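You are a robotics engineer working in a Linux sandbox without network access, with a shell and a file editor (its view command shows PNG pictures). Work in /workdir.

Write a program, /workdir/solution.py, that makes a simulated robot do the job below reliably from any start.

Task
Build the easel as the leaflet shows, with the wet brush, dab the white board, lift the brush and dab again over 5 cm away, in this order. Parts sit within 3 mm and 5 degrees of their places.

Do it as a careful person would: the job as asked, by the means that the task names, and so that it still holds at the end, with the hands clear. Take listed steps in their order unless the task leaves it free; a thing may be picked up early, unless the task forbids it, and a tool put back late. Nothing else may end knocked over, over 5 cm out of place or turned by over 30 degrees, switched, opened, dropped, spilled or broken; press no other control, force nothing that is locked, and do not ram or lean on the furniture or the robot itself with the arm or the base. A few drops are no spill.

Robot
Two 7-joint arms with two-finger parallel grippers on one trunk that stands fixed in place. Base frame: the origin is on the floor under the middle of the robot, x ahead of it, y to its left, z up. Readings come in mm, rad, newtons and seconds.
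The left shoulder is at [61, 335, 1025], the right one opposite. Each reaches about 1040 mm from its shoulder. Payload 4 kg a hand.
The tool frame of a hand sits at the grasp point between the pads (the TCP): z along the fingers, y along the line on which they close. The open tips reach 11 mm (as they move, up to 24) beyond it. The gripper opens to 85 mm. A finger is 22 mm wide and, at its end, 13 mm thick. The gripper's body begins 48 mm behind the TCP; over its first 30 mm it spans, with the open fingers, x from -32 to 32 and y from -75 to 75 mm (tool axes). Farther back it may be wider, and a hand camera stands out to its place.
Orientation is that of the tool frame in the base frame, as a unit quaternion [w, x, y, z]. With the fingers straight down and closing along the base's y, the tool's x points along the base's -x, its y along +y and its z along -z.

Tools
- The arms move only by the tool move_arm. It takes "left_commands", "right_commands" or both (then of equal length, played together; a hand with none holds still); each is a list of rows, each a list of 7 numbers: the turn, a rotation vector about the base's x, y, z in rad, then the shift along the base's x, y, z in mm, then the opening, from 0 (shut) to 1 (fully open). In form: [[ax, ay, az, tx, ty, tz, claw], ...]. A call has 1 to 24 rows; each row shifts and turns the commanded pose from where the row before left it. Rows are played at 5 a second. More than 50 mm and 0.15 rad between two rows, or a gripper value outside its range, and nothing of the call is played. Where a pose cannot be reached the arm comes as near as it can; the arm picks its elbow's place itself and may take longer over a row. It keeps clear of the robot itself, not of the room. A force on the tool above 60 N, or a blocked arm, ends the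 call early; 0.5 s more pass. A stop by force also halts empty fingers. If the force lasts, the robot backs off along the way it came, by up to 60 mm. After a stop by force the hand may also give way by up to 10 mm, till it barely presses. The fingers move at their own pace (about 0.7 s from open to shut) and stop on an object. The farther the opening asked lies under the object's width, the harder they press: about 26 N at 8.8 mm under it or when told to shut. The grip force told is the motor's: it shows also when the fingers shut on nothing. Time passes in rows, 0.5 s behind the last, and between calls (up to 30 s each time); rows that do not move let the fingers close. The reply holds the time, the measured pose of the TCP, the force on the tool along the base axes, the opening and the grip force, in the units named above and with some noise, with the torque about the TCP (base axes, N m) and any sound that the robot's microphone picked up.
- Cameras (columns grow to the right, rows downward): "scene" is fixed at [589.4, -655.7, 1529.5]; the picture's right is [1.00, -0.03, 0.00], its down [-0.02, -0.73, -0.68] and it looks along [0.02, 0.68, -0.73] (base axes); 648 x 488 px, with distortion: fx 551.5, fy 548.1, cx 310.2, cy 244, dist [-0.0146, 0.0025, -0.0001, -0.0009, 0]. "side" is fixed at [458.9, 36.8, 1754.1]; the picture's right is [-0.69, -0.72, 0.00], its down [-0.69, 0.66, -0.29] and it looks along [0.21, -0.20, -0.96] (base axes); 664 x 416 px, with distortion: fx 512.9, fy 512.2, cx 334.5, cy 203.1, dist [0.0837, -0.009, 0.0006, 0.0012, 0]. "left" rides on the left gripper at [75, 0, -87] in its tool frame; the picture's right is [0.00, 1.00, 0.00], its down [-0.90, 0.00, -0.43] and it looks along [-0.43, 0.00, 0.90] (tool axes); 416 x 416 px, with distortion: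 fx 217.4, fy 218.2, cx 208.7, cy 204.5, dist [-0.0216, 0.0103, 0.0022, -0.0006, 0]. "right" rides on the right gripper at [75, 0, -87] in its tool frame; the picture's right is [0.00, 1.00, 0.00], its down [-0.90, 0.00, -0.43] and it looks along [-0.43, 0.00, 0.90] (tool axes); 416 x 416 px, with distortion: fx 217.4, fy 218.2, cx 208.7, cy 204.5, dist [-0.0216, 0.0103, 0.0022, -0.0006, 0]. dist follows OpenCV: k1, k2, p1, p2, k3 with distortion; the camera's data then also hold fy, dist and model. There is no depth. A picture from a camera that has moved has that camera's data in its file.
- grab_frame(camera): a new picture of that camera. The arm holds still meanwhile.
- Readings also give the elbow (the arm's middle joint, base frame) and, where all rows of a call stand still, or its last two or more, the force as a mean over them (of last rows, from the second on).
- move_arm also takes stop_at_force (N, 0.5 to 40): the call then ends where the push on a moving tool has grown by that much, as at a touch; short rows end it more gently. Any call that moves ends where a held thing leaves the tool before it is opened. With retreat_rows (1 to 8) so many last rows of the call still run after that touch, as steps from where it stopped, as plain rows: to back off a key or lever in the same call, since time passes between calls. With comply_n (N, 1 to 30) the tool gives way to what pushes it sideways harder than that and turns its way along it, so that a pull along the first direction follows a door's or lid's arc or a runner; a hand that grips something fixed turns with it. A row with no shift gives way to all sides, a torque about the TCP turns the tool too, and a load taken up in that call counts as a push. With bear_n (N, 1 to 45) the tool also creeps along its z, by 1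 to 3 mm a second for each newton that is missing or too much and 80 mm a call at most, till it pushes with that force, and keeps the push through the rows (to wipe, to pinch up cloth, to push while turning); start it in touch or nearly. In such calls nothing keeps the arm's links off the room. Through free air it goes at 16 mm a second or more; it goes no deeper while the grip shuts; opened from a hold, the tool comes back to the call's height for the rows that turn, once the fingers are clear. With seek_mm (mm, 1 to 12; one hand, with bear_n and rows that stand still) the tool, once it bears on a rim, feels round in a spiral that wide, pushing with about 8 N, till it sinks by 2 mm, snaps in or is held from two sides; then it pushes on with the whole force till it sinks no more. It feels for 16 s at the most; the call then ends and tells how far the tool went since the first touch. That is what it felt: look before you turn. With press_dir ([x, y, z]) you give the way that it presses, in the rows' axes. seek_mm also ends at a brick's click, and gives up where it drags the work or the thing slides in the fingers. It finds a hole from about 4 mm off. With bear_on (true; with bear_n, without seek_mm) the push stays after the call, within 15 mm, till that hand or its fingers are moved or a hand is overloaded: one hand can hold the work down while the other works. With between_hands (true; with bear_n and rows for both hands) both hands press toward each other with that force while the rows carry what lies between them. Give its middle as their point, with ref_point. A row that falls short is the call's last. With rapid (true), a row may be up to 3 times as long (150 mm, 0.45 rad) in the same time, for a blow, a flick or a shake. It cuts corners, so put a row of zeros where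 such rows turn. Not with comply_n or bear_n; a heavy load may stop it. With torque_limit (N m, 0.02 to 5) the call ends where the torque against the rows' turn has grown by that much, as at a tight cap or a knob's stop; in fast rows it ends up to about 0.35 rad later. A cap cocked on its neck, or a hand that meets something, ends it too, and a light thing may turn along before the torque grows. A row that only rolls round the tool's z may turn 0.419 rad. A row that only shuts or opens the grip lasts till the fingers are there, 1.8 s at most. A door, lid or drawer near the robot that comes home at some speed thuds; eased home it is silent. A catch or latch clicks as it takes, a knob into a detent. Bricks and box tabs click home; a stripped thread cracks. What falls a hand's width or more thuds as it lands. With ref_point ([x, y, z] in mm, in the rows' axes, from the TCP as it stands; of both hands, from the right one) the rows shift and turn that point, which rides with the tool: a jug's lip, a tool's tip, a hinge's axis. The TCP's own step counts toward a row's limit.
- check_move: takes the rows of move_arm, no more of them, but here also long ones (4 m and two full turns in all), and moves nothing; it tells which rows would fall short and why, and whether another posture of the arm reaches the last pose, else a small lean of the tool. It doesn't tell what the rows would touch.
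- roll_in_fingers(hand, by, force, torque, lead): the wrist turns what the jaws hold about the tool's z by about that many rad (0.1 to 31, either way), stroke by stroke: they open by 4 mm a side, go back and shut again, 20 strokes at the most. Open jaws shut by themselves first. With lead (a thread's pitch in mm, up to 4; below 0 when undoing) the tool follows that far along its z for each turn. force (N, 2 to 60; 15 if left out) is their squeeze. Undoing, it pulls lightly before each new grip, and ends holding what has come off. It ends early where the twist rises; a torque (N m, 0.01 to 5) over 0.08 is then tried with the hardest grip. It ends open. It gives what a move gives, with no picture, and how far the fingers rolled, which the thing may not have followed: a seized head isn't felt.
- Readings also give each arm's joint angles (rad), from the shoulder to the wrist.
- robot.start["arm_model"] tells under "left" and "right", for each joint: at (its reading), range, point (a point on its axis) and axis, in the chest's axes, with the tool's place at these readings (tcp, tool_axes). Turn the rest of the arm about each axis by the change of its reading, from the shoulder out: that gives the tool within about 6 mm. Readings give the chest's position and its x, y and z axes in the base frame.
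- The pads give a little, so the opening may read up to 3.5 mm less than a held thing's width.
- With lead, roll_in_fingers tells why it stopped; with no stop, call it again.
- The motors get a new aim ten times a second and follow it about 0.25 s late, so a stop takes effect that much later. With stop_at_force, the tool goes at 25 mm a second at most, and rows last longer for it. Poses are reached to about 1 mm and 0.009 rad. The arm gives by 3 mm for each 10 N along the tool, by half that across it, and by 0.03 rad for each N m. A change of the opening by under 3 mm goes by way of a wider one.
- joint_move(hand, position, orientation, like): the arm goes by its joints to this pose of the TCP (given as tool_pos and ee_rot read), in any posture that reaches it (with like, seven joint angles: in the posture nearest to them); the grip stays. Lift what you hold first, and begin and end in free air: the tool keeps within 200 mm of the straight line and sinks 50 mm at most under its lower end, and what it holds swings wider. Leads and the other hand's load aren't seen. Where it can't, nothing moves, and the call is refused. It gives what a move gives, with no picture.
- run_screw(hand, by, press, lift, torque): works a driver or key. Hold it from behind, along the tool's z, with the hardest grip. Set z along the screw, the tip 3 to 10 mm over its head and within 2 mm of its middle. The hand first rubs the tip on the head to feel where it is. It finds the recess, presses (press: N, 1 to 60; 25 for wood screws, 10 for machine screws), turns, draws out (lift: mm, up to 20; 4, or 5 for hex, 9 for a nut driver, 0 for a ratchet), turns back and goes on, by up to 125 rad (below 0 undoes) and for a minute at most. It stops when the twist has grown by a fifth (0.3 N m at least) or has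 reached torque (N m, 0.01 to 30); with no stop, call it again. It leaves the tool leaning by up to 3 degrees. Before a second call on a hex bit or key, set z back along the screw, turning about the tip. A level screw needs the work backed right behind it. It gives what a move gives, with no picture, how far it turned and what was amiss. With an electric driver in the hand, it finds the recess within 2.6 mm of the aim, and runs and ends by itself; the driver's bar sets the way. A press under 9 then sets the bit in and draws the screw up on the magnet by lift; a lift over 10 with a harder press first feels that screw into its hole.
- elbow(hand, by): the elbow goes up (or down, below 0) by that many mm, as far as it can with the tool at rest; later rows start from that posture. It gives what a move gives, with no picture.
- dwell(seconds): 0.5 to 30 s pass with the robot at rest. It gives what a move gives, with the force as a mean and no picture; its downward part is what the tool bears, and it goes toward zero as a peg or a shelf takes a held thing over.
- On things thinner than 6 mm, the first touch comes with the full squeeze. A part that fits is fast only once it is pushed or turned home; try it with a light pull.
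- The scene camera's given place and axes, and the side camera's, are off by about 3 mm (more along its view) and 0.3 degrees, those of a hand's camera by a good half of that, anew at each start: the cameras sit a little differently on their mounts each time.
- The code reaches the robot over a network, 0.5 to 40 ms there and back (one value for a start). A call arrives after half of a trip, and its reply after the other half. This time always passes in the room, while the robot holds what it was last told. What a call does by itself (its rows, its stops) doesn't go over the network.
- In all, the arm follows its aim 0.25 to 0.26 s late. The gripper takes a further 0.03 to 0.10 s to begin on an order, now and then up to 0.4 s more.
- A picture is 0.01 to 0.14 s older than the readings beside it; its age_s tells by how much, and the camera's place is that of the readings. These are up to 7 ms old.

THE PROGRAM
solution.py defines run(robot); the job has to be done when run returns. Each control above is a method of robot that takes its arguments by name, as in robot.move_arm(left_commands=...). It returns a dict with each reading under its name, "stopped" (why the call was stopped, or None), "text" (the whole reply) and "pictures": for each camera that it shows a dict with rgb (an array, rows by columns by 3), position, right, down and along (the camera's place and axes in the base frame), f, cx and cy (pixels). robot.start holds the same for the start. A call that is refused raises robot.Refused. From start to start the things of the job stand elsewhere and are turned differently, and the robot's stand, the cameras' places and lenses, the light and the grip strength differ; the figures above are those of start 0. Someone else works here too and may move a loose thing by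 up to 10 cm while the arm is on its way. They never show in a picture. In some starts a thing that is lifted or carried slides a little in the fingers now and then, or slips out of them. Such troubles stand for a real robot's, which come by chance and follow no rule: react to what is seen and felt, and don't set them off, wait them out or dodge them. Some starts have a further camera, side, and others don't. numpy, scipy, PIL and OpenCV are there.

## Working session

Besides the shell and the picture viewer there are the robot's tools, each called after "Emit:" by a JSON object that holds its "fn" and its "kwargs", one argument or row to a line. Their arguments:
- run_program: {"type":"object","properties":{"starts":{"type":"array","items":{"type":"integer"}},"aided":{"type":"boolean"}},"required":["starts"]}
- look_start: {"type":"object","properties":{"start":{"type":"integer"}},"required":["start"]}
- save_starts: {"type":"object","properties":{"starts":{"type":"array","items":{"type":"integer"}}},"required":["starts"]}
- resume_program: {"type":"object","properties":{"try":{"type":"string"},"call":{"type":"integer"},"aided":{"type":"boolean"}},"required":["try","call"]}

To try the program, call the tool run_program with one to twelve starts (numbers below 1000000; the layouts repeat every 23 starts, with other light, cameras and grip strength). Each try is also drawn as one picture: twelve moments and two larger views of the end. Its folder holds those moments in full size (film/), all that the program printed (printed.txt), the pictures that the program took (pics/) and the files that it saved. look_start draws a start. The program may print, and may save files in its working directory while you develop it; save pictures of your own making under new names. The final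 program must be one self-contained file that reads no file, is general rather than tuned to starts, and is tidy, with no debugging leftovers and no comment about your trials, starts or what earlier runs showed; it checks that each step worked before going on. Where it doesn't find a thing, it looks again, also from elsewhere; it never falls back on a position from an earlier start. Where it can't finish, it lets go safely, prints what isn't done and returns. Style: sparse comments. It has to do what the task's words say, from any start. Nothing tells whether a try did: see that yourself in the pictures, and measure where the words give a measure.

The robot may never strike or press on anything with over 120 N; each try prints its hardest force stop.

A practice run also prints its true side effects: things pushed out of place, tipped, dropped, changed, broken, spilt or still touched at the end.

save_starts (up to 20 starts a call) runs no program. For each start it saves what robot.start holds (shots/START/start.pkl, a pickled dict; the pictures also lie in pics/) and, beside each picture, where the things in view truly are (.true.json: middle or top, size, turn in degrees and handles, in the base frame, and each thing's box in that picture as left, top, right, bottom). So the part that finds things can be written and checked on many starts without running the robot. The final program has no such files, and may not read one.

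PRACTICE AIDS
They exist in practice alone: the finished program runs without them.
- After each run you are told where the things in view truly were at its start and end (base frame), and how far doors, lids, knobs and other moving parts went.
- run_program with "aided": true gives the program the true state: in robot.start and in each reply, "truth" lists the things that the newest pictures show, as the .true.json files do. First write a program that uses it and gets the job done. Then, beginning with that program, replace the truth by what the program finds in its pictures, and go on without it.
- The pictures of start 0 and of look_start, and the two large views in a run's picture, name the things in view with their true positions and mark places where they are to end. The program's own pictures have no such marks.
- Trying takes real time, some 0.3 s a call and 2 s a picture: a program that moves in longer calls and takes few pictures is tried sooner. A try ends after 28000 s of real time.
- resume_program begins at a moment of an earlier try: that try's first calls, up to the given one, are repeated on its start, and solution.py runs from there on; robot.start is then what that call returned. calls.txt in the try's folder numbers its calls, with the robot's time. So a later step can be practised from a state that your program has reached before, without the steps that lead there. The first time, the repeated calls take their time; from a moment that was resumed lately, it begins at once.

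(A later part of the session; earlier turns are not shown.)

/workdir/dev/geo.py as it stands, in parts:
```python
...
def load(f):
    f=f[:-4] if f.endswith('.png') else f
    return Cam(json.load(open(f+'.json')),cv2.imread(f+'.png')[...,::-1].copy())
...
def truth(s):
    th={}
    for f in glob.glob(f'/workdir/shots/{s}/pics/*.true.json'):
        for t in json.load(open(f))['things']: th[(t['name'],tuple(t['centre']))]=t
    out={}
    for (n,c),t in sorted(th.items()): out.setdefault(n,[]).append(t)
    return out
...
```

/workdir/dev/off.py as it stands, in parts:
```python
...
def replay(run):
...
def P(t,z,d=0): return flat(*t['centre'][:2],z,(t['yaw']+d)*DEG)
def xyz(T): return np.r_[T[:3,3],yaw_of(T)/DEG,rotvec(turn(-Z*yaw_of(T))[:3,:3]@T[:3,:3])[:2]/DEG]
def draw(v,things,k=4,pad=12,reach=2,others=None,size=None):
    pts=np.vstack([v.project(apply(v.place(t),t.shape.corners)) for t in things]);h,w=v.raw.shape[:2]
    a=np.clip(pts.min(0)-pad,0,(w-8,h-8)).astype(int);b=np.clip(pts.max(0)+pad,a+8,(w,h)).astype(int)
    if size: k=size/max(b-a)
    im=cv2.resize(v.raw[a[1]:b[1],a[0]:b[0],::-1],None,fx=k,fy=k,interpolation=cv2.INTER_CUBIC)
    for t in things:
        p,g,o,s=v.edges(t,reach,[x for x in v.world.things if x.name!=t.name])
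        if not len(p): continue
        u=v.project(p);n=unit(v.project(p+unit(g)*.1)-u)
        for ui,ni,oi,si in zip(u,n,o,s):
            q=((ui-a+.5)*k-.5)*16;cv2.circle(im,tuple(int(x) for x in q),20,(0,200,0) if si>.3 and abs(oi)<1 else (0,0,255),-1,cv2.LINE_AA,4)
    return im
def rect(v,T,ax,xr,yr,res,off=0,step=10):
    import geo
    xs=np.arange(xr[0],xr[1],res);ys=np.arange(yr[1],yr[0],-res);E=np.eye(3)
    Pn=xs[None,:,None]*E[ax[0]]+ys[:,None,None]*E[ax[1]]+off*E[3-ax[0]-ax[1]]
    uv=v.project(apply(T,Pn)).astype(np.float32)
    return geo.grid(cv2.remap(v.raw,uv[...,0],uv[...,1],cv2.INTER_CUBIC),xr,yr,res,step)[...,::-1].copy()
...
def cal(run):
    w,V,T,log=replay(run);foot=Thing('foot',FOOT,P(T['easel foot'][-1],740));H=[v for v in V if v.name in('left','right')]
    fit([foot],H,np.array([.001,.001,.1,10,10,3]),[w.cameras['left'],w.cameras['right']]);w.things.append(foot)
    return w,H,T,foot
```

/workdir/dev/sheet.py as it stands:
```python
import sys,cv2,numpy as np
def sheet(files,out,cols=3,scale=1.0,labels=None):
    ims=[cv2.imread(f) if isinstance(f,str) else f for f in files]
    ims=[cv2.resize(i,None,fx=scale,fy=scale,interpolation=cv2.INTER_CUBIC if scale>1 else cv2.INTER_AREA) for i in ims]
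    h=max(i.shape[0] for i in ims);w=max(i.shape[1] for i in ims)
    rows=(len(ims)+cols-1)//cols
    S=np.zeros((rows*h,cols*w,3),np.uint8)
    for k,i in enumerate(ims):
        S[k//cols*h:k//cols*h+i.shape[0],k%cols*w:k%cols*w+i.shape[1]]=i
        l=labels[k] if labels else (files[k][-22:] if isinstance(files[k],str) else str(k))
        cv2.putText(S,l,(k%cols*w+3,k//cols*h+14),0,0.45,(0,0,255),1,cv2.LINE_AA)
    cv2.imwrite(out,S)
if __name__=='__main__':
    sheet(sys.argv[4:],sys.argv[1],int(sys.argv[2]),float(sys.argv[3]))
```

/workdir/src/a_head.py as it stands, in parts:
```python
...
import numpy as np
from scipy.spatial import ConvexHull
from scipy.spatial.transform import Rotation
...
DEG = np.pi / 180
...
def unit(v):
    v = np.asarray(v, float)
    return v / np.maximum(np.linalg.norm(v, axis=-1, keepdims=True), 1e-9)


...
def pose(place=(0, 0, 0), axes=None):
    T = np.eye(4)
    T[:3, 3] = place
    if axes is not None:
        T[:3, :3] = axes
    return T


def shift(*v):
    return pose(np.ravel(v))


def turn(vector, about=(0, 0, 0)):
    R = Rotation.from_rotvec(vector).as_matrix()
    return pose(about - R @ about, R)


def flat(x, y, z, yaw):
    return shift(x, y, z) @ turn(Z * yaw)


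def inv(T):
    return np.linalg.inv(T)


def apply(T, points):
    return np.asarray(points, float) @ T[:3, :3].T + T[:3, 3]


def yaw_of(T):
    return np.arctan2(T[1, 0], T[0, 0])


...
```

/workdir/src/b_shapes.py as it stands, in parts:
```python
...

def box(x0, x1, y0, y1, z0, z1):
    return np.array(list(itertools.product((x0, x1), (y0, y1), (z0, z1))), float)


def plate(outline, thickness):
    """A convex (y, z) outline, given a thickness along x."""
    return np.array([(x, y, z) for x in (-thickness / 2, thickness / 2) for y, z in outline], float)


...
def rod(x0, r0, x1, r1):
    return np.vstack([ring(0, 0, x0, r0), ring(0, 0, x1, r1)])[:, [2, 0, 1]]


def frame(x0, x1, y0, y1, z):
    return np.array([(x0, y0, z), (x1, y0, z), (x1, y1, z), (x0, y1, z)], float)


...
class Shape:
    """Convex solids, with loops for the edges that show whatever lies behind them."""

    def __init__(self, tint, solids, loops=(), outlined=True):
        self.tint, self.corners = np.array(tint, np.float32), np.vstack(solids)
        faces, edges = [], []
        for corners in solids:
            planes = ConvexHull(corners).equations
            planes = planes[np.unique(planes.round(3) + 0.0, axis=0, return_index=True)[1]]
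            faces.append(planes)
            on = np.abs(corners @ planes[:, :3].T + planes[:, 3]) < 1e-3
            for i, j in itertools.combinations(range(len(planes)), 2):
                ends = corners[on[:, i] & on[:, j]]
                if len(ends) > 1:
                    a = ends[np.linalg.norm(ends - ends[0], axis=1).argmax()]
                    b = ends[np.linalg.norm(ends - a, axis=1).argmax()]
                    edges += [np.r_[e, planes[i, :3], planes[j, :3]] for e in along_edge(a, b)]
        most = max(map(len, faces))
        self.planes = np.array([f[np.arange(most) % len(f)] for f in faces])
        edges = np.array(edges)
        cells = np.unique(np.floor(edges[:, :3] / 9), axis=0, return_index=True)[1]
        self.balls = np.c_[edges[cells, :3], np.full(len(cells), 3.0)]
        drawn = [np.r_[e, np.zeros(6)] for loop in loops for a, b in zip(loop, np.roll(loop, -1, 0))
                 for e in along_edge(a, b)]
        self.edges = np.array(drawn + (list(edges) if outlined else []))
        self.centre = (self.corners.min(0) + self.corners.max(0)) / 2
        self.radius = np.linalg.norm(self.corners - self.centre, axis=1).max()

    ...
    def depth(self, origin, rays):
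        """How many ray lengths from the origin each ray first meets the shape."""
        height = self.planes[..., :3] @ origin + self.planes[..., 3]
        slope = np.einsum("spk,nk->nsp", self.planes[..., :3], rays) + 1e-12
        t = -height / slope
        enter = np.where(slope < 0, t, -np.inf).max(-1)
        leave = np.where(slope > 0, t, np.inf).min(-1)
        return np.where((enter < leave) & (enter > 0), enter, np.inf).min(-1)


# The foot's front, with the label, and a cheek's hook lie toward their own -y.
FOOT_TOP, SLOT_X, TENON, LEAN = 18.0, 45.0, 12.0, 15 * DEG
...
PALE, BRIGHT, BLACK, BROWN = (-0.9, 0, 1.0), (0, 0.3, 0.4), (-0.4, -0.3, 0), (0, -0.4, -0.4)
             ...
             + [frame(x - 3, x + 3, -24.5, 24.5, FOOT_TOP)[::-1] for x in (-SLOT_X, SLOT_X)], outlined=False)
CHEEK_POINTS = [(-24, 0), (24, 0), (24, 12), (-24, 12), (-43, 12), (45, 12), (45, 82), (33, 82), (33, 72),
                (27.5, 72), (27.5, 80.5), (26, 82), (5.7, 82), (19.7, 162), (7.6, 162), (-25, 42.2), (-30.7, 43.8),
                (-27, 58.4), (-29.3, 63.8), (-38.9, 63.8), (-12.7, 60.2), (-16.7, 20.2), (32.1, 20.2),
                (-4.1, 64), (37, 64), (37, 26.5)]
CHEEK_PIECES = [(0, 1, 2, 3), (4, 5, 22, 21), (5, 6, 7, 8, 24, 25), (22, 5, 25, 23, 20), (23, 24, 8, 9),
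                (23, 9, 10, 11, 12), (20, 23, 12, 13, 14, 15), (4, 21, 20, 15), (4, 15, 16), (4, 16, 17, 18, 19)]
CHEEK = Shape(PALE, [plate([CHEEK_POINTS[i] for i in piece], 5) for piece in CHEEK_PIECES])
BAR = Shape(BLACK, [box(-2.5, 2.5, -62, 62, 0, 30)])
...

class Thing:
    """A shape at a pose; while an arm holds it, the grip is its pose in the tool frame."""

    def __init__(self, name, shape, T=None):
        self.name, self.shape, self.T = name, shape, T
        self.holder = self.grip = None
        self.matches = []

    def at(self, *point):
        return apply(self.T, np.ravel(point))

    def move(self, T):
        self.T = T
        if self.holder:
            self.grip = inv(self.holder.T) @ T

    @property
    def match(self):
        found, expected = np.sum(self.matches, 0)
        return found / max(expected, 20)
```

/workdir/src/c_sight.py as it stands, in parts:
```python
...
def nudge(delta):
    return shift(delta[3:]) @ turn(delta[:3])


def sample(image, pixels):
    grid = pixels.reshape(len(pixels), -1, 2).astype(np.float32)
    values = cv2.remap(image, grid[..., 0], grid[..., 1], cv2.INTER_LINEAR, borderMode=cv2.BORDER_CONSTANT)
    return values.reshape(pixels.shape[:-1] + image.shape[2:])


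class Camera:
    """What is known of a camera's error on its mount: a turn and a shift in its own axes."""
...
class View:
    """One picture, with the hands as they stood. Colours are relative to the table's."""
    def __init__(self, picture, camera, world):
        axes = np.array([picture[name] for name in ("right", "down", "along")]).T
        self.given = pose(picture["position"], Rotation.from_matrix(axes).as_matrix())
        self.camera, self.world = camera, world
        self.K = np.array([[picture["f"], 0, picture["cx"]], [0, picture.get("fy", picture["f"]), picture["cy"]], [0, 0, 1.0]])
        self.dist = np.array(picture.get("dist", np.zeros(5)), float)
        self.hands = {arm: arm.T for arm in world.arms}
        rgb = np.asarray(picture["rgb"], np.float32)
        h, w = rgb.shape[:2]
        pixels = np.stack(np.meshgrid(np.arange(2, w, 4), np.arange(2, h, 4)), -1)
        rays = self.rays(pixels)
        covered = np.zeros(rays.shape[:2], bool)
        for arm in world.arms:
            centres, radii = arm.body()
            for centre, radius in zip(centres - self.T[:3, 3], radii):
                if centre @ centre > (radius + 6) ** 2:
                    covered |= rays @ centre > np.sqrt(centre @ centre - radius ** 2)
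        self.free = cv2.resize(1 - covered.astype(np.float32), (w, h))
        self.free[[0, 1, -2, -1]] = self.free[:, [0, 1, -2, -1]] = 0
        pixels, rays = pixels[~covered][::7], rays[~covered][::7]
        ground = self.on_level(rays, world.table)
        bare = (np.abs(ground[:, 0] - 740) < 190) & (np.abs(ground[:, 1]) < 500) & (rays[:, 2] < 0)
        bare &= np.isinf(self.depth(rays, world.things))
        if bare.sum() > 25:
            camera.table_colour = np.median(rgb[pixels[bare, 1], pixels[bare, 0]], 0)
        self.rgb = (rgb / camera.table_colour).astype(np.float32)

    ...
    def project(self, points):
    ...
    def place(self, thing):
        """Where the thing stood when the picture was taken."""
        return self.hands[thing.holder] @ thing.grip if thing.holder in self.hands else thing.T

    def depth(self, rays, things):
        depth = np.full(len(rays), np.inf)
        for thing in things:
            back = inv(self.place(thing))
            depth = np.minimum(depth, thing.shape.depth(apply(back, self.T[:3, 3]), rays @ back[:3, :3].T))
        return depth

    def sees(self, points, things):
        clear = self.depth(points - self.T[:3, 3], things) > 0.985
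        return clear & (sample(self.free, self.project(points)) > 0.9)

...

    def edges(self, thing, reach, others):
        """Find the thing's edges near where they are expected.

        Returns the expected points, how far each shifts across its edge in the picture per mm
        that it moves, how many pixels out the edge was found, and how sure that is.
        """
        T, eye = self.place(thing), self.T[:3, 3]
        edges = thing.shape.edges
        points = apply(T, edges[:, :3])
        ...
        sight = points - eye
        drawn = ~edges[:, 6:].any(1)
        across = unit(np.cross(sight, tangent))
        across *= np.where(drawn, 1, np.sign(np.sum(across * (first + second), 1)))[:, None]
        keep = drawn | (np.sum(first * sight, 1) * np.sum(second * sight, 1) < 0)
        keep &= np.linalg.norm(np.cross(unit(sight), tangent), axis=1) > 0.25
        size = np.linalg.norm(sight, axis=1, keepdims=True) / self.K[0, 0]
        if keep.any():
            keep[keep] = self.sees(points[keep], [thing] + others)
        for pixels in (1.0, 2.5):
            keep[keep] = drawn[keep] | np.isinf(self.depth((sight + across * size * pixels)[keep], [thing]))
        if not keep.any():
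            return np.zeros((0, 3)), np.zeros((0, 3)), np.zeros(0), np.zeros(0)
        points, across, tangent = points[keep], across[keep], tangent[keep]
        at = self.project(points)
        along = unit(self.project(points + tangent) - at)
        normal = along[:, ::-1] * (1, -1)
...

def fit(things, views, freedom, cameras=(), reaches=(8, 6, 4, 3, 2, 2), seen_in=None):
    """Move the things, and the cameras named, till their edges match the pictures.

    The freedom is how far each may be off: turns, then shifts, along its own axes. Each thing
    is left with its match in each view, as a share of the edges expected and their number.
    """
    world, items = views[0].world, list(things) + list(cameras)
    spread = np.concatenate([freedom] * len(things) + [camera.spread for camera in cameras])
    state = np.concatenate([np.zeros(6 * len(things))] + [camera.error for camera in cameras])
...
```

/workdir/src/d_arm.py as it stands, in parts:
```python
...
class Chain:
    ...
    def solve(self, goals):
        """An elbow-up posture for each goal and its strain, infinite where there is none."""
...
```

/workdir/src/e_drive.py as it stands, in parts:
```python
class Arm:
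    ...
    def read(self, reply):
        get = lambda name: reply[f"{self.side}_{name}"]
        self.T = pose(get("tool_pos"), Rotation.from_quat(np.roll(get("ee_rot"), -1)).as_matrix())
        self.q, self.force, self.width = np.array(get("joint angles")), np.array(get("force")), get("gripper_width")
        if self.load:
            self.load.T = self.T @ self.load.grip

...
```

View /workdir/out/a.png

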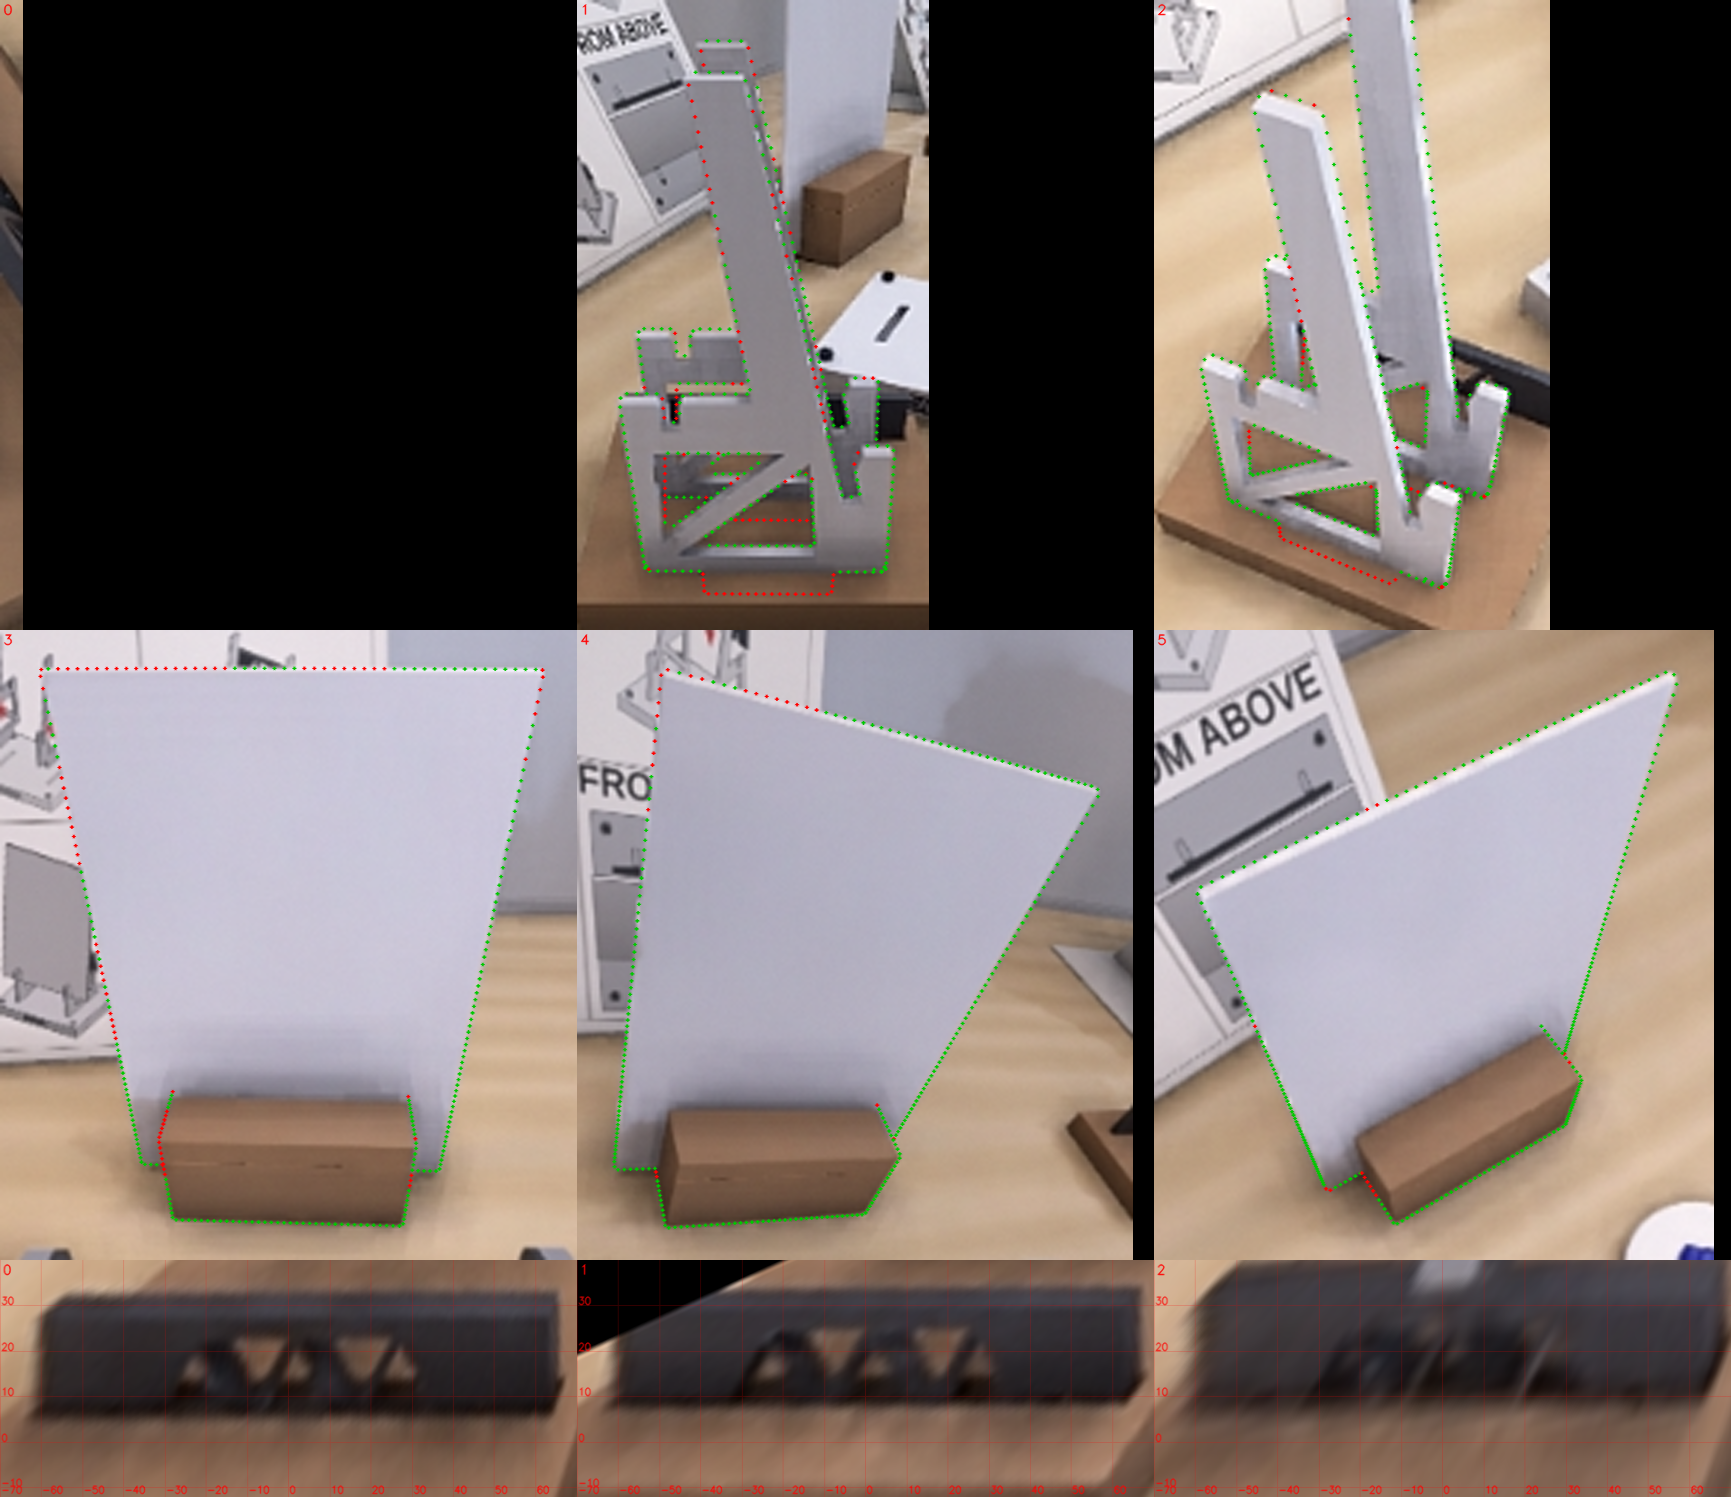

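```bash
cd /workdir; python - <<'E'
p='/workdir/src/b_shapes.py';s=open(p).read()
s=s.replace('''    """Convex solids, with loops for the edges that show whatever lies behind them."""

    def __init__(self, tint, solids, loops=(), outlined=True):
        self.tint, self.corners = np.array(tint, np.float32), np.vstack(solids)
''','''    """Convex solids and how they look.

    The tint is a mix of colours that drops across the outline. Loops, if given, are sought in place of
    the outline. A probe is a set of points, the shade expected there and a weight.
    """

    def __init__(self, tint, solids, probes, loops=()):
        self.tint, self.corners, self.probes = np.array(tint, np.float32), np.vstack(solids), probes
''')
s=s.replace("self.edges = np.array(drawn + (list(edges) if outlined else []))","self.edges = np.array(drawn) if drawn else edges")
s=s.replace('''def box(x0, x1, y0, y1, z0, z1):
    return np.array(list(itertools.product((x0, x1), (y0, y1), (z0, z1))), float)
''','''def lattice(*axes):
    return np.array(list(itertools.product(*map(np.atleast_1d, axes))), float)


def box(x0, x1, y0, y1, z0, z1):
    return lattice((x0, x1), (y0, y1), (z0, z1))


def fence(x, y, z):
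    return np.vstack([lattice((-x, x), np.linspace(-y, y, 6)[1:-1], z), lattice(np.linspace(-x, x, 6)[1:-1], (-y, y), z)])
''')
a=s.index("# The foot's front");b=s.index("CHEEK_POINTS = ");c=s.index("CHEEK = Shape");d=s.index("class Thing")
s=s[:a]+'''WHITE, DARK, BROWN, BLUE, TABLE = range(5)
COOL, BRIGHT, DIM, DULL = (-0.9, 0, 1.0), (0, 0.3, 0.4), (-0.4, -0.3, 0), (0, -0.4, -0.4)

# The foot's front, with the label, and a cheek's hook lie toward their own -y.
FOOT_TOP, SLOT_X, TENON, LEAN = 18.0, 45.0, 12.0, 15 * DEG
FOOT = Shape(BRIGHT, [box(-75, 75, -65, 65, 0, FOOT_TOP)],
             [(fence(68, 58, FOOT_TOP), WHITE, 1), (lattice((-25, 0, 25), (-30, 0, 30), FOOT_TOP), WHITE, 0.5),
              (lattice((-66, 66), (-56, 56), 21), WHITE, -0.3), (lattice((-45, 45), (-15, 0, 15), FOOT_TOP), WHITE, -0.3),
              (fence(86, 76, 9), WHITE, -1)],
             [frame(-75, 75, -65, 65, FOOT_TOP)]
             + [frame(x - 3, x + 3, -24.5, 24.5, FOOT_TOP)[::-1] for x in (-SLOT_X, SLOT_X)])
'''+s[b:c]+'''CHEEK = Shape(COOL, [plate([CHEEK_POINTS[i] for i in piece], 5) for piece in CHEEK_PIECES],
              [(np.array([(0, -32, 24), (0, -34, 48), (0, -10, 72), (0, 18, 72), (0, 40, 72), (0, -2, 96), (0, 4, 120),
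                          (0, 10, 144)]), WHITE, 1), (np.array([(0, -26, 120), (0, 32, 120), (0, -18, 144)]), WHITE, -0.3)])
BAR = Shape(DIM, [box(-2.5, 2.5, -62, 62, 0, 30)], [(lattice(0, np.linspace(-56, 56, 8), 26), DARK, 1)])
BOARD = Shape(COOL, [box(-2, 2, -76, 76, 0, 203)],
              [(lattice(0, (-68, 0, 68), (62, 110, 190)), WHITE, 1), (lattice(0, (-86, 86), (30, 62, 110)), WHITE, -0.5)])
TRAY = Shape(DULL, [box(-60, 60, -70, 70, 0, 18)], [(fence(53, 63, 18), BROWN, 1), (fence(72, 82, 9), BROWN, -0.5)])
BLOCK = Shape(DULL, [box(-35, 35, -55, 55, 0, 50)],
              [(lattice((-28, -12, 12, 28), (-48, 0, 48), 44), BROWN, 2), (fence(48, 68, 20), BROWN, -0.5)])
BRISTLES = 90.0
BRUSH = Shape(DIM, [rod(-90, 2.4, -40, 4.7), rod(-40, 4.7, 15, 6), rod(15, 6, 42, 5.7), rod(42, 5.7, 80, 3.8),
                    rod(80, 3.8, BRISTLES, 1)],
              [(lattice(np.arange(-72, 40, 12), 0, 0), DARK, 1), (lattice((70, 76, 82), 0, 0), BLUE, 0.5),
               (lattice((-72, -20, 20, 76), (-13, 13), 0), DARK, -0.7), (lattice(76, (-13, 13), 0), BLUE, -0.5)])
REST = Shape(DULL, [box(-50, 50, -22, 22, 0, 6)] + [box(x - 4, x + 4, y - 4, y + 4, 6, 30) for x in (-42, 42) for y in (-11.5, 11.5)],
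             [(lattice((-42, -14, 14, 42), (-16, 16), 6), BROWN, 0.7), (fence(62, 36, 0), TABLE, 0.3)])


'''+s[d:]
open(p,'w').write(s)
E
cat > src/f_world.py <<'E'

# ---------------------------------------------------------------- the table

FLAT = np.array([0.003, 0.003, 0.2, 15, 15, 0.3])
STANDING = np.array([0.03, 0.03, 0.1, 8, 8, 0.7])
FREE = np.array([0.1, 0.1, 0.1, 8, 8, 8])
CELL = 8.0


def likely_places(group, views, table, centre, span):
    """Poses, best first, at which the first of a rigid group of things would explain the pictures' shades."""
    base = flat(*group[0].T[:2, 3], table, yaw_of(group[0].T))
    probes = [(point, shade, weight / len(points)) for thing in group for points, shade, weight in thing.shape.probes
              for point in apply(inv(base) @ thing.T, points)]
    pitch, rim = 3.0, 45
    xs, ys = (c + pitch * np.arange(-rim - int(s / pitch), rim + 1 + int(s / pitch)) for c, s in zip(centre, span))
    grid = np.stack(np.meshgrid(xs, ys, [table], indexing="ij"), -1)[:, :, 0]
    shades = [np.dstack([view.shades() * view.free[..., None], view.free]) for view in views]
    maps = {}
    for level in {round(point[2] / 5) for point, _, _ in probes}:
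        total = sum(sample(image, view.project(grid + Z * level * 5)) for view, image in zip(views, shades))
        maps[level] = np.moveaxis(cv2.GaussianBlur(total[..., :5] / (total[..., 5:] + 0.3), (0, 0), 0.7), -1, 0).copy()
    yaws = np.arange(-180, 180, 4) * DEG
    scores = np.zeros((len(yaws), len(xs) - 2 * rim, len(ys) - 2 * rim), np.float32)
    for score, yaw in zip(scores, yaws):
        R = turn(Z * yaw)[:2, :3]
        for point, shade, weight in probes:
            i, j = np.clip(np.round(R @ point / pitch).astype(int), -rim, rim) + rim
            score += weight * maps[round(point[2] / 5)][shade, i:i + score.shape[0], j:j + score.shape[1]]
    best, turns = scores.max(0), scores.argmax(0)
    for _ in range(3):
        i, j = np.unravel_index(best.argmax(), best.shape)
        if best[i, j] < 0.25 * sum(max(weight, 0) for _, _, weight in probes):
            return
        yield flat(xs[i + rim], ys[j + rim], table, yaws[turns[i, j]]) @ inv(base), best[i, j] / sum(max(weight, 0) for _, _, weight in probes)
        best[max(i - 5, 0):i + 6, max(j - 5, 0):j + 6] = 0


class World:
    """The table with the job's things on it, and the heights of whatever else stands there."""

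    def __init__(self, robot):
        self.robot = robot
        self.table, self.edge = 740.0, 480.0
        self.things = []
        self.arms = left, right = [Arm(robot, side, self) for side in ("left", "right")]
        left.other, right.other = right, left
        self.cameras = {name: Camera(0.25, 2.5) if name in ("left", "right") else Camera(0.3, 3.5)
                        for name in robot.start["pictures"]}
        self.origin = np.array([380.0, -700.0, 0.0])
        self.size = np.array([100, 176, 36])
        self.heights = np.zeros(self.size[:2])
        self.room = None

    def look(self, name):
        return View(self.robot.grab_frame(camera=name)["pictures"][name], self.cameras[name], self)

    def overview(self):
        return [self.look(name) for name in self.cameras if name not in ("left", "right")]

    def find(self, group, views, centre=(720, 0), span=(230, 430), enough=0.45):
        """Search the pictures for a group of things that stand together; says whether it was found."""
        before = [thing.T for thing in group]
        best = enough, before
        for change, score in likely_places(group, views, self.table, centre, span):
            for thing, T in zip(group, before):
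                thing.T = change @ T
            fit(group, views, FLAT / (1, 1, 3, 4, 4, 1), reaches=(3, 2, 2))
            match = np.mean([thing.match for thing in group])
            self.debug.append((round(float(score), 2), round(float(match), 2)))
            if match > best[0]:
                best = match, [thing.T for thing in group]
            if match > 0.7:
                break
        for thing, T in zip(group, best[1]):
            thing.T = T
        return best[1] is not before

    def cells(self):
        axes = [o + CELL * np.arange(n) for o, n in zip(self.origin + Z * (self.table + 4), self.size)]
        return np.stack(np.meshgrid(*axes, indexing="ij"), -1)

    def map_clutter(self, views):
        """Carve away all space through which a camera sees the bare table or a known thing."""
        cells = self.cells()
        full, empty = np.zeros((2,) + cells.shape[:3], bool)
        for view in views:
            h, w = view.free.shape
            rays = view.rays(np.stack(np.meshgrid(np.arange(1, w, 3), np.arange(1, h, 3)), -1))
            known = np.array([view.depth(row, self.things) for row in rays], np.float32)
            known = cv2.resize(cv2.erode(np.minimum(known, 1e4), np.ones((3, 3))), (w, h), interpolation=cv2.INTER_NEAREST)
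            bare = cv2.erode(cv2.blur(view.shades()[..., TABLE], (3, 3)), np.ones((3, 3)))
            seen = sample(np.dstack([view.free, bare, known]), view.project(cells).reshape(len(cells), -1, 2))
            free, bare, known = np.moveaxis(seen.reshape(cells.shape), -1, 0)
            ahead = np.linalg.norm(cells - view.T[:3, 3], axis=-1) < known
            empty |= (free > 0.9) & ahead & ((bare > 0.6) | (known < 9e3))
            full |= (free > 0.9) & ahead
        rows = np.flatnonzero(empty[:, 40:-40, 0].mean(1) > 0.3)
        self.edge = cells[rows[0], 0, 0, 0] - CELL / 2
        heights = np.cumprod(full & ~empty, -1).sum(-1) * CELL
        heights[:rows[0] + 2] = 0
        for thing in self.things:
            heights[thing.shape.clearance(apply(inv(thing.T), cells[:, :, 0])) < 14] = 0
        self.heights = heights * cv2.morphologyEx(np.uint8(heights > 0), cv2.MORPH_OPEN, np.ones((3, 3)))
        self.room = distance_transform_edt(cells[..., 2] - self.table > self.heights[..., None]) * CELL - CELL / 2

    def clearance(self, points, ignore=(), low=False):
        """How far the points are from the table and from what stands on it."""
        room = points[..., 2] - self.table - (0 if low else 15)
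        room = np.maximum(room, self.edge - 10 - points[..., 0])
        if self.room is None:
            return np.minimum(room, np.maximum(points[..., 2] - self.table - 230, self.edge + 40 - points[..., 0]))
        at = (points - self.origin - Z * (self.table + 4)) / CELL
        cell = np.clip(np.round(at).astype(int), 0, self.size - 1)
        room = np.minimum(room, np.hypot(self.room[tuple(np.moveaxis(cell, -1, 0))], np.linalg.norm(at - cell, axis=-1) * CELL))
        for thing in self.things:
            if thing not in ignore and not thing.holder:
                local = apply(inv(thing.T), points)
                near = np.linalg.norm(local - thing.shape.centre, axis=-1) < thing.shape.radius + 90
                room[near] = np.minimum(room[near], thing.shape.clearance(local[near]))
        return room
E
sed -i 's/^from scipy.spatial import ConvexHull/from scipy.ndimage import distance_transform_edt\nfrom scipy.spatial import ConvexHull/' src/a_head.py
cat >> dev/off.py <<'E'
World.debug=[]
def groups(z=740):
    mk=lambda n,s,x,h:Thing(n,s,shift(x,0,z+h))
    return [[mk('foot',FOOT,0,0)],[mk('tray',TRAY,0,0),mk('c0',CHEEK,-42,6),mk('c1',CHEEK,0,6),mk('bar',BAR,42,9)],[mk('block',BLOCK,0,0),mk('board',BOARD,0,6)],[mk('rest',REST,0,0),mk('brush',BRUSH,0,28)]]
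def hmap(w):
    im=cv2.applyColorMap(np.uint8(np.clip(w.heights*1.3+40*(w.heights>0),0,255)),cv2.COLORMAP_JET);im[w.heights==0]=255;im=cv2.resize(im,None,fx=4,fy=4,interpolation=0)
    for t in w.things:
        p=cv2.convexHull(np.int32(((apply(t.T,t.shape.corners)-w.origin)[:,[1,0]]/CELL+.5)*4));cv2.polylines(im,[p],True,(0,0,0),1)
    e=int(((w.edge-w.origin[0])/CELL+.5)*4);im[e]=0
    return im[::-1,::-1].copy()
E
cat > /tmp/t.py <<'E'
exec(open('/workdir/dev/off.py').read())
ims=[]
for run in ('011_start0','011_start5'):
    w,V,T,log=replay(run);H=[v for v in V if v.name in('left','right')]
    S=[v for v in V if v.i==0]+[v for v in H if v.name=='left'][:2]+[v for v in H if v.name=='right'][:2]
    for g in groups():
        t=time.time();w.debug.clear();w.things+=g;ok=w.find(g,S);print(ok,w.debug,round(time.time()-t,1),[xyz(t.T)[:4] for t in g],[round(t.match,2) for t in g])
    t=time.time();w.map_clutter(S);print(time.time()-t,w.edge)
    ims+=[hmap(w),V[0].raw[...,::-1]]
    print({k:[(t['centre'],t['yaw']) for t in v] for k,v in T.items() if k.split()[0] in('easel','cross','white','wet','brush')})
sheet(ims,'out/a.png',2)
E
python /tmp/t.py
```

```text
True [(0.67, 0.6), (0.41, 0.08), (0.39, 0.25)] 1.0 [array([ 687.96,  -41.05,  740.57, -175.14])] [np.float64(0.25)]
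True [(0.69, 0.59), (0.41, 0.27), (0.41, 0.03)] 3.3 [array([718.29, 131.64, 741.06, -60.  ]), array([697.53, 169.41, 746.6 , -60.43]), array([718.02, 132.76, 746.67, -60.95]), array([739.79,  96.95, 749.42, -60.1 ])] [np.float64(0.03), np.float64(0.03), np.float64(0.01), np.float64(0.06)]
False [(0.56, 0.17), (0.54, 0.32), (0.44, 0.06)] 2.1 [array([  0.,   0., 740.,   0.]), array([  0.,   0., 746.,   0.])] [np.float64(0.07), np.float64(0.05)]
True [(0.72, 0.52), (0.57, 0.34), (0.56, 0.41)] 2.3 [array([ 549.98, -230.39,  740.18,  -70.94]), array([ 550.42, -231.42,  768.29,  -70.79])] [np.float64(0.33), np.float64(0.48)]
5.139211654663086 488.0
{'easel foot': [([686.0, -40.0, 752.0], -175.0)], 'easel cheek': [([698.0, 171.0, 827.0], -60.0), ([719.0, 134.0, 827.0], -60.0)], 'cross bar': [([739.0, 97.0, 764.0], 30.0)], 'white board': [([841.0, -190.0, 848.0], -93.0)], 'wet brush': [([548.0, -233.0, 768.0], -71.0)], 'brush rest': [([548.0, -233.0, 755.0], -71.0)], 'easel parts holder': [([718.0, 134.0, 749.0], -60.0)], 'white board holder': [([841.0, -190.0, 765.0], -93.0)]}
True [(0.54, 0.65), (0.33, 0.05), (0.33, 0.05)] 1.2 [array([675.2 ,  12.52, 741.54, 179.46])] [np.float64(0.05)]
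True [(0.58, 0.53), (0.44, 0.09), (0.43, 0.09)] 4.0 [array([654.25, 202.02, 740.43, -79.28]), array([646.58, 242.59, 746.39, -79.33]), array([654.45, 200.91, 746.87, -79.01]), array([661.07, 159.9 , 749.3 , -79.59])] [np.float64(0.22), np.float64(0.03), np.float64(0.05), np.float64(0.08)]
True [(0.52, 0.17), (0.5, 0.15), (0.48, 0.57)] 1.8 [array([ 805.92, -139.66,  740.33,    0.1 ]), array([ 805.27, -140.14,  745.96,    1.1 ])] [np.float64(0.57), np.float64(0.57)]
True [(0.69, 0.57), (0.56, 0.36), (0.55, 0.45)] 1.8 [array([ 572.43, -184.32,  740.04, -103.82]), array([ 572.71, -184.44,  768.47, -103.46])] [np.float64(0.43), np.float64(0.47)]
3.885603189468384 488.0
{'easel foot': [([675.0, 13.0, 752.0], -1.0)], 'easel cheek': [([647.0, 243.0, 827.0], -79.0), ([655.0, 202.0, 827.0], -79.0)], 'cross bar': [([662.0, 161.0, 764.0], 11.0)], 'white board': [([805.0, -140.0, 848.0], -90.0)], 'wet brush': [([572.0, -187.0, 768.0], -103.0)], 'brush rest': [([572.0, -187.0, 755.0], -103.0)], 'white board holder': [([805.0, -140.0, 765.0], -90.0)], 'easel parts holder': [([654.0, 202.0, 749.0], -79.0)]}
```

View /workdir/out/a.png

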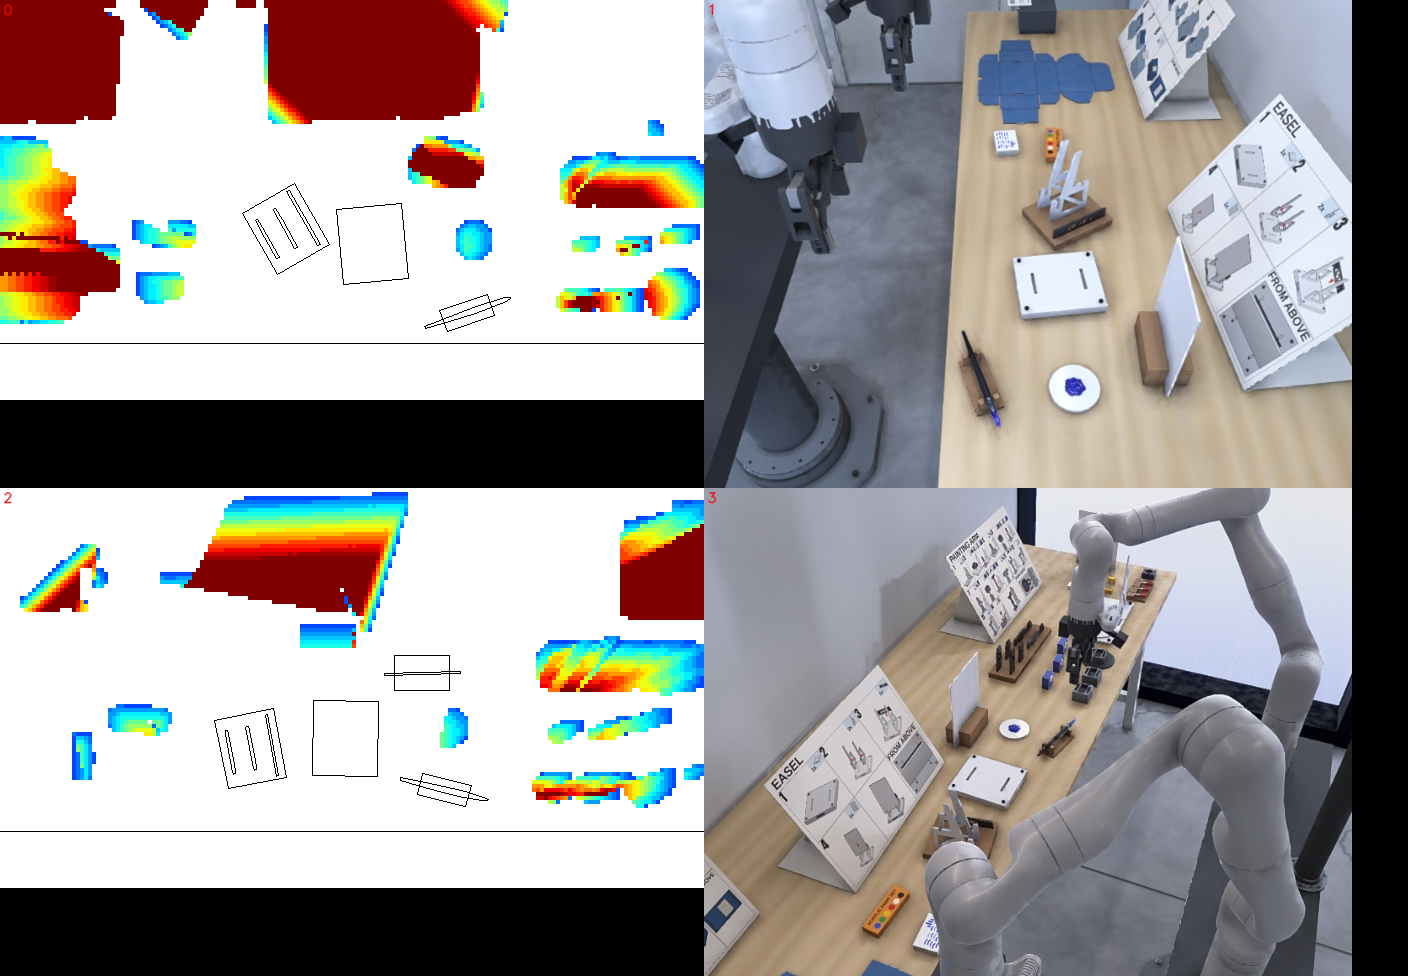

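```bash
cd /workdir; python - <<'E'
p='/workdir/src/c_sight.py';s=open(p).read()
a=s.index("def fit(")
s=s[:a]+'''def fit(groups, views, freedom, cameras=(), reaches=(6, 4, 3, 2, 2)):
    """Move rigid groups of things, and the cameras named, till their edges match the pictures.

    The freedom is how far a group may be off: turns, then shifts, along its first thing's axes.
    Each thing is left with its matches: for each view, how many edge points fit and how many were in sight.
    """
    items = [group[0] for group in groups] + list(cameras)
    spread = np.concatenate([freedom] * len(groups) + [camera.spread for camera in cameras])
    state = np.concatenate([np.zeros(6 * len(groups))] + [camera.error for camera in cameras])
    for reach in reaches:
        H, b = np.diag(spread ** -2.0), -state / spread ** 2
        for group in groups:
            for thing in group:
                thing.matches = []
                for view in views:
                    points, gain, offset, sure = view.edges(thing, reach)
                    J = np.zeros((len(points), len(state)))
                    for item, T, sign in ((group[0], view.place(group[0]), 1), (view.camera, view.T, -1)):
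                        if item in items:
                            k = 6 * items.index(item)
                            J[:, k:k + 6] = sign * np.c_[np.cross(points - T[:3, 3], gain) @ T[:3, :3], gain @ T[:3, :3]]
                    # Glare and blur move all of a thing's edges out or in alike.
                    glare = np.clip(np.median(np.r_[offset[sure > 0.5], 0]), -0.4, 0.9) * (reach < 4)
                    weight = sure * thing.shape.trust / (1 + ((offset - glare) / (0.3 * reach)) ** 2) / (0.5 * reach) ** 2
                    total, pull = weight.sum() + 6, J.T @ weight
                    H += J.T @ (J * weight[:, None]) - np.outer(pull, pull) / total
                    b += J.T @ (offset * weight) - pull * (offset @ weight) / total
                    thing.matches.append((float(np.sum(sure * (np.abs(offset - glare) < 0.5 * reach))), len(points)))
        step = np.linalg.solve(H, b).reshape(-1, 6)
        state += step.ravel()
        for group, delta in zip(groups, step):
            carry(group, group[0].T @ nudge(delta))
        for camera, delta in zip(cameras, step[len(groups):]):
            camera.error = camera.error + delta
    return min(np.mean([thing.match for thing in group]) for group in groups)


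def carry(group, T):
    """Put the first of the group at that pose; the others go with it."""
    change = T @ inv(group[0].T)
    for thing in group:
        thing.move(change @ thing.T)
'''
s=s.replace("def edges(self, thing, reach, others):","def edges(self, thing, reach):")
s=s.replace("self.sees(points[keep], [thing] + others)","self.sees(points[keep], {thing, *self.world.things})")
s=s.replace('''            back = inv(self.place(thing))
            depth = np.minimum(depth, thing.shape.depth(apply(back, self.T[:3, 3]), rays @ back[:3, :3].T))
''','''            back = inv(self.place(thing))
            origin, local = apply(back, self.T[:3, 3]), rays @ back[:3, :3].T
            toward = thing.shape.centre - origin
            near = toward @ toward - (unit(local) @ toward) ** 2 < thing.shape.radius ** 2
            depth[near] = np.minimum(depth[near], thing.shape.depth(origin, local[near]))
''')
s=s.replace('''        self.given = pose(''','''        self.given = pose(''')
open(p,'w').write(s)
p='/workdir/src/b_shapes.py';s=open(p).read()
s=s.replace("self.tint, self.corners, self.probes = np.array(tint, np.float32), np.vstack(solids), probes\n","self.tint, self.corners, self.probes = np.array(tint, np.float32), np.vstack(solids), probes\n        self.trust = 0.2 if tint == DULL else 1.0\n")
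s=s.replace('''slope = np.einsum("spk,nk->nsp", self.planes[..., :3], rays) + 1e-12''','''slope = np.tensordot(rays, self.planes[..., :3], (1, 2)) + 1e-12''')
s=s.replace("[(lattice(0, (-68, 0, 68), (62, 110, 190)), WHITE, 1), (lattice(0, (-86, 86), (30, 62, 110)), WHITE, -0.5)])","[(np.vstack([lattice(0, (-68, 68), (14, 34, 54, 110, 190)), lattice(0, (-40, 0, 40), 54)]), WHITE, 1.5),\n               (lattice(0, (-85, 85), (14, 34, 54)), WHITE, -0.7)])")
s=s.replace("[(lattice((-28, -12, 12, 28), (-48, 0, 48), 44), BROWN, 2), (fence(48, 68, 20), BROWN, -0.5)])","[(lattice((-29, -8), (-48, 0, 48), (15, 45)), BROWN, 1.5), (lattice(-55, (-50, 0, 50), 15), TABLE, 0.5)])")
open(p,'w').write(s)
p='/workdir/src/f_world.py';s=open(p).read()
a=s.index("        before = [thing.T");b=s.index("    def cells(")
s=s[:a]+'''        before = group[0].T
        best = enough, before
        for change, score in likely_places(group, views, self.table, centre, span):
            carry(group, change @ before)
            match = fit([group], views, FLAT, reaches=(5, 4, 3, 3))
            self.debug.append((round(float(score), 2), round(float(match), 2)))
            if match > best[0]:
                best = match, group[0].T
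            if match > 0.65:
                break
        carry(group, best[1])
        return best[1] is not before

'''+s[b:]
s=s.replace("known = np.array([view.depth(row, self.things) for row in rays], np.float32)","known = view.depth(rays.reshape(-1, 3), self.things).reshape(rays.shape[:2]).astype(np.float32)")
open(p,'w').write(s)
p='/workdir/dev/off.py';s=open(p).read()
s=s.replace("v.edges(t,reach,[x for x in v.world.things if x.name!=t.name])","v.edges(t,reach)").replace("fit([foot],H","fit([[foot]],H")
open(p,'w').write(s)
E
python /tmp/t.py | grep -v "^{"
```

```text
True [(0.67, 0.69)] 0.9 [array([ 687.92,  -40.73,  740.84, -174.92])] [np.float64(0.69)]
True [(0.69, 0.71)] 3.1 [array([718.33, 132.99, 741.11, -60.46]), array([697.61, 169.51, 747.19, -60.46]), array([718.31, 132.97, 747.11, -60.46]), array([739.01,  96.42, 750.04, -60.46])] [np.float64(0.61), np.float64(0.78), np.float64(0.84), np.float64(0.6)]
True [(0.83, 0.63), (0.6, 0.2), (0.58, 0.27)] 2.8 [array([ 839.99, -189.05,  740.22,   -3.92]), array([ 839.97, -189.08,  746.22,   -3.92])] [np.float64(0.14), np.float64(0.39)]
True [(0.72, 0.61), (0.57, 0.42), (0.56, 0.46)] 2.5 [array([ 550.4 , -231.29,  740.22,  -70.64]), array([ 550.4 , -231.3 ,  768.22,  -70.64])] [np.float64(0.37), np.float64(0.54)]
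1.4154698848724365 488.0
True [(0.54, 0.71)] 0.8 [array([675.51,  12.76, 741.2 , 179.36])] [np.float64(0.71)]
True [(0.58, 0.61), (0.44, 0.11), (0.43, 0.11)] 4.3 [array([654.49, 201.14, 740.91, -79.19]), array([646.59, 242.41, 746.75, -79.19]), array([654.47, 201.16, 746.91, -79.19]), array([662.33, 159.91, 750.07, -79.19])] [np.float64(0.24), np.float64(0.04), np.float64(0.06), np.float64(0.11)]
True [(0.75, 0.66)] 1.6 [array([ 805.95, -140.15,  740.05,    1.1 ]), array([ 805.94, -140.16,  746.05,    1.1 ])] [np.float64(0.59), np.float64(0.73)]
True [(0.69, 0.67)] 0.9 [array([ 572.6 , -185.24,  740.35, -103.41]), array([ 572.61, -185.23,  768.35, -103.41])] [np.float64(0.71), np.float64(0.64)]
1.1487560272216797 488.0
```

```bash
cd /workdir; cat >> dev/off.py <<'E'
def layout(s):
    import geo
    T=geo.truth(s)
    for o in (s+23,):
        if os.path.exists(f'/workdir/shots/{o}'):
            for k,v in geo.truth(o).items(): T.setdefault(k,v)
    G=groups();carry(G[0],P(T['easel foot'][0],740))
    b=T['cross bar'][0] if 'cross bar' in T else None
    c=T['easel cheek'];yaw=c[0]['yaw'];c=max(c,key=lambda t:-t['centre'][1]);
    if len(T['easel cheek'])<2 and b: carry(G[1],P(b,740,-90)@shift(-42,0,0))
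    else: carry(G[1],P(c,740)@shift(0,-1,0))
    carry(G[2],P(T['white board'][0],740,90));carry(G[3],P(T['wet brush'][0],740))
    return G,T
E
cat > /tmp/t.py <<'E'
exec(open('/workdir/dev/off.py').read())
import geo
ims=[]
for s in range(23):
    G,T=layout(s);k=.42
    c=geo.load(f'shots/{s}/pics/000_scene.png');im=c.rect((0,0,740),(0,-1,0),(1,0,0),(-430,470),(440,1040),1/k)[...,::-1].copy();im=(im*.6+100).astype(np.uint8)
    px=lambda p:np.int32(np.c_[(430-p[:,1])*k,(1040-p[:,0])*k]*16)
    for g in G:
        for t in g: cv2.polylines(im,[cv2.convexHull(px(apply(t.T,t.shape.corners)))],True,(0,0,0),1,cv2.LINE_AA,4)
    cv2.polylines(im,[px(apply(G[0][0].T,[(-40,-65,0),(40,-65,0)]))],False,(0,0,255),3,cv2.LINE_AA,4)
    for n,v in T.items():
        if 'slab' in n: cv2.circle(im,tuple(px(np.array([v[0]['centre']]))[0]),int(40*k*16),(255,0,0),1,cv2.LINE_AA,4)
    for y in(335,-335): cv2.circle(im,tuple(px(np.array([[60,y,0]]))[0]),int(700*k*16),(0,150,0),1,cv2.LINE_AA,4)
    ims.append(im)
sheet(ims,'out/a.png',5)
E
python /tmp/t.py
```

```text
(no output)
```

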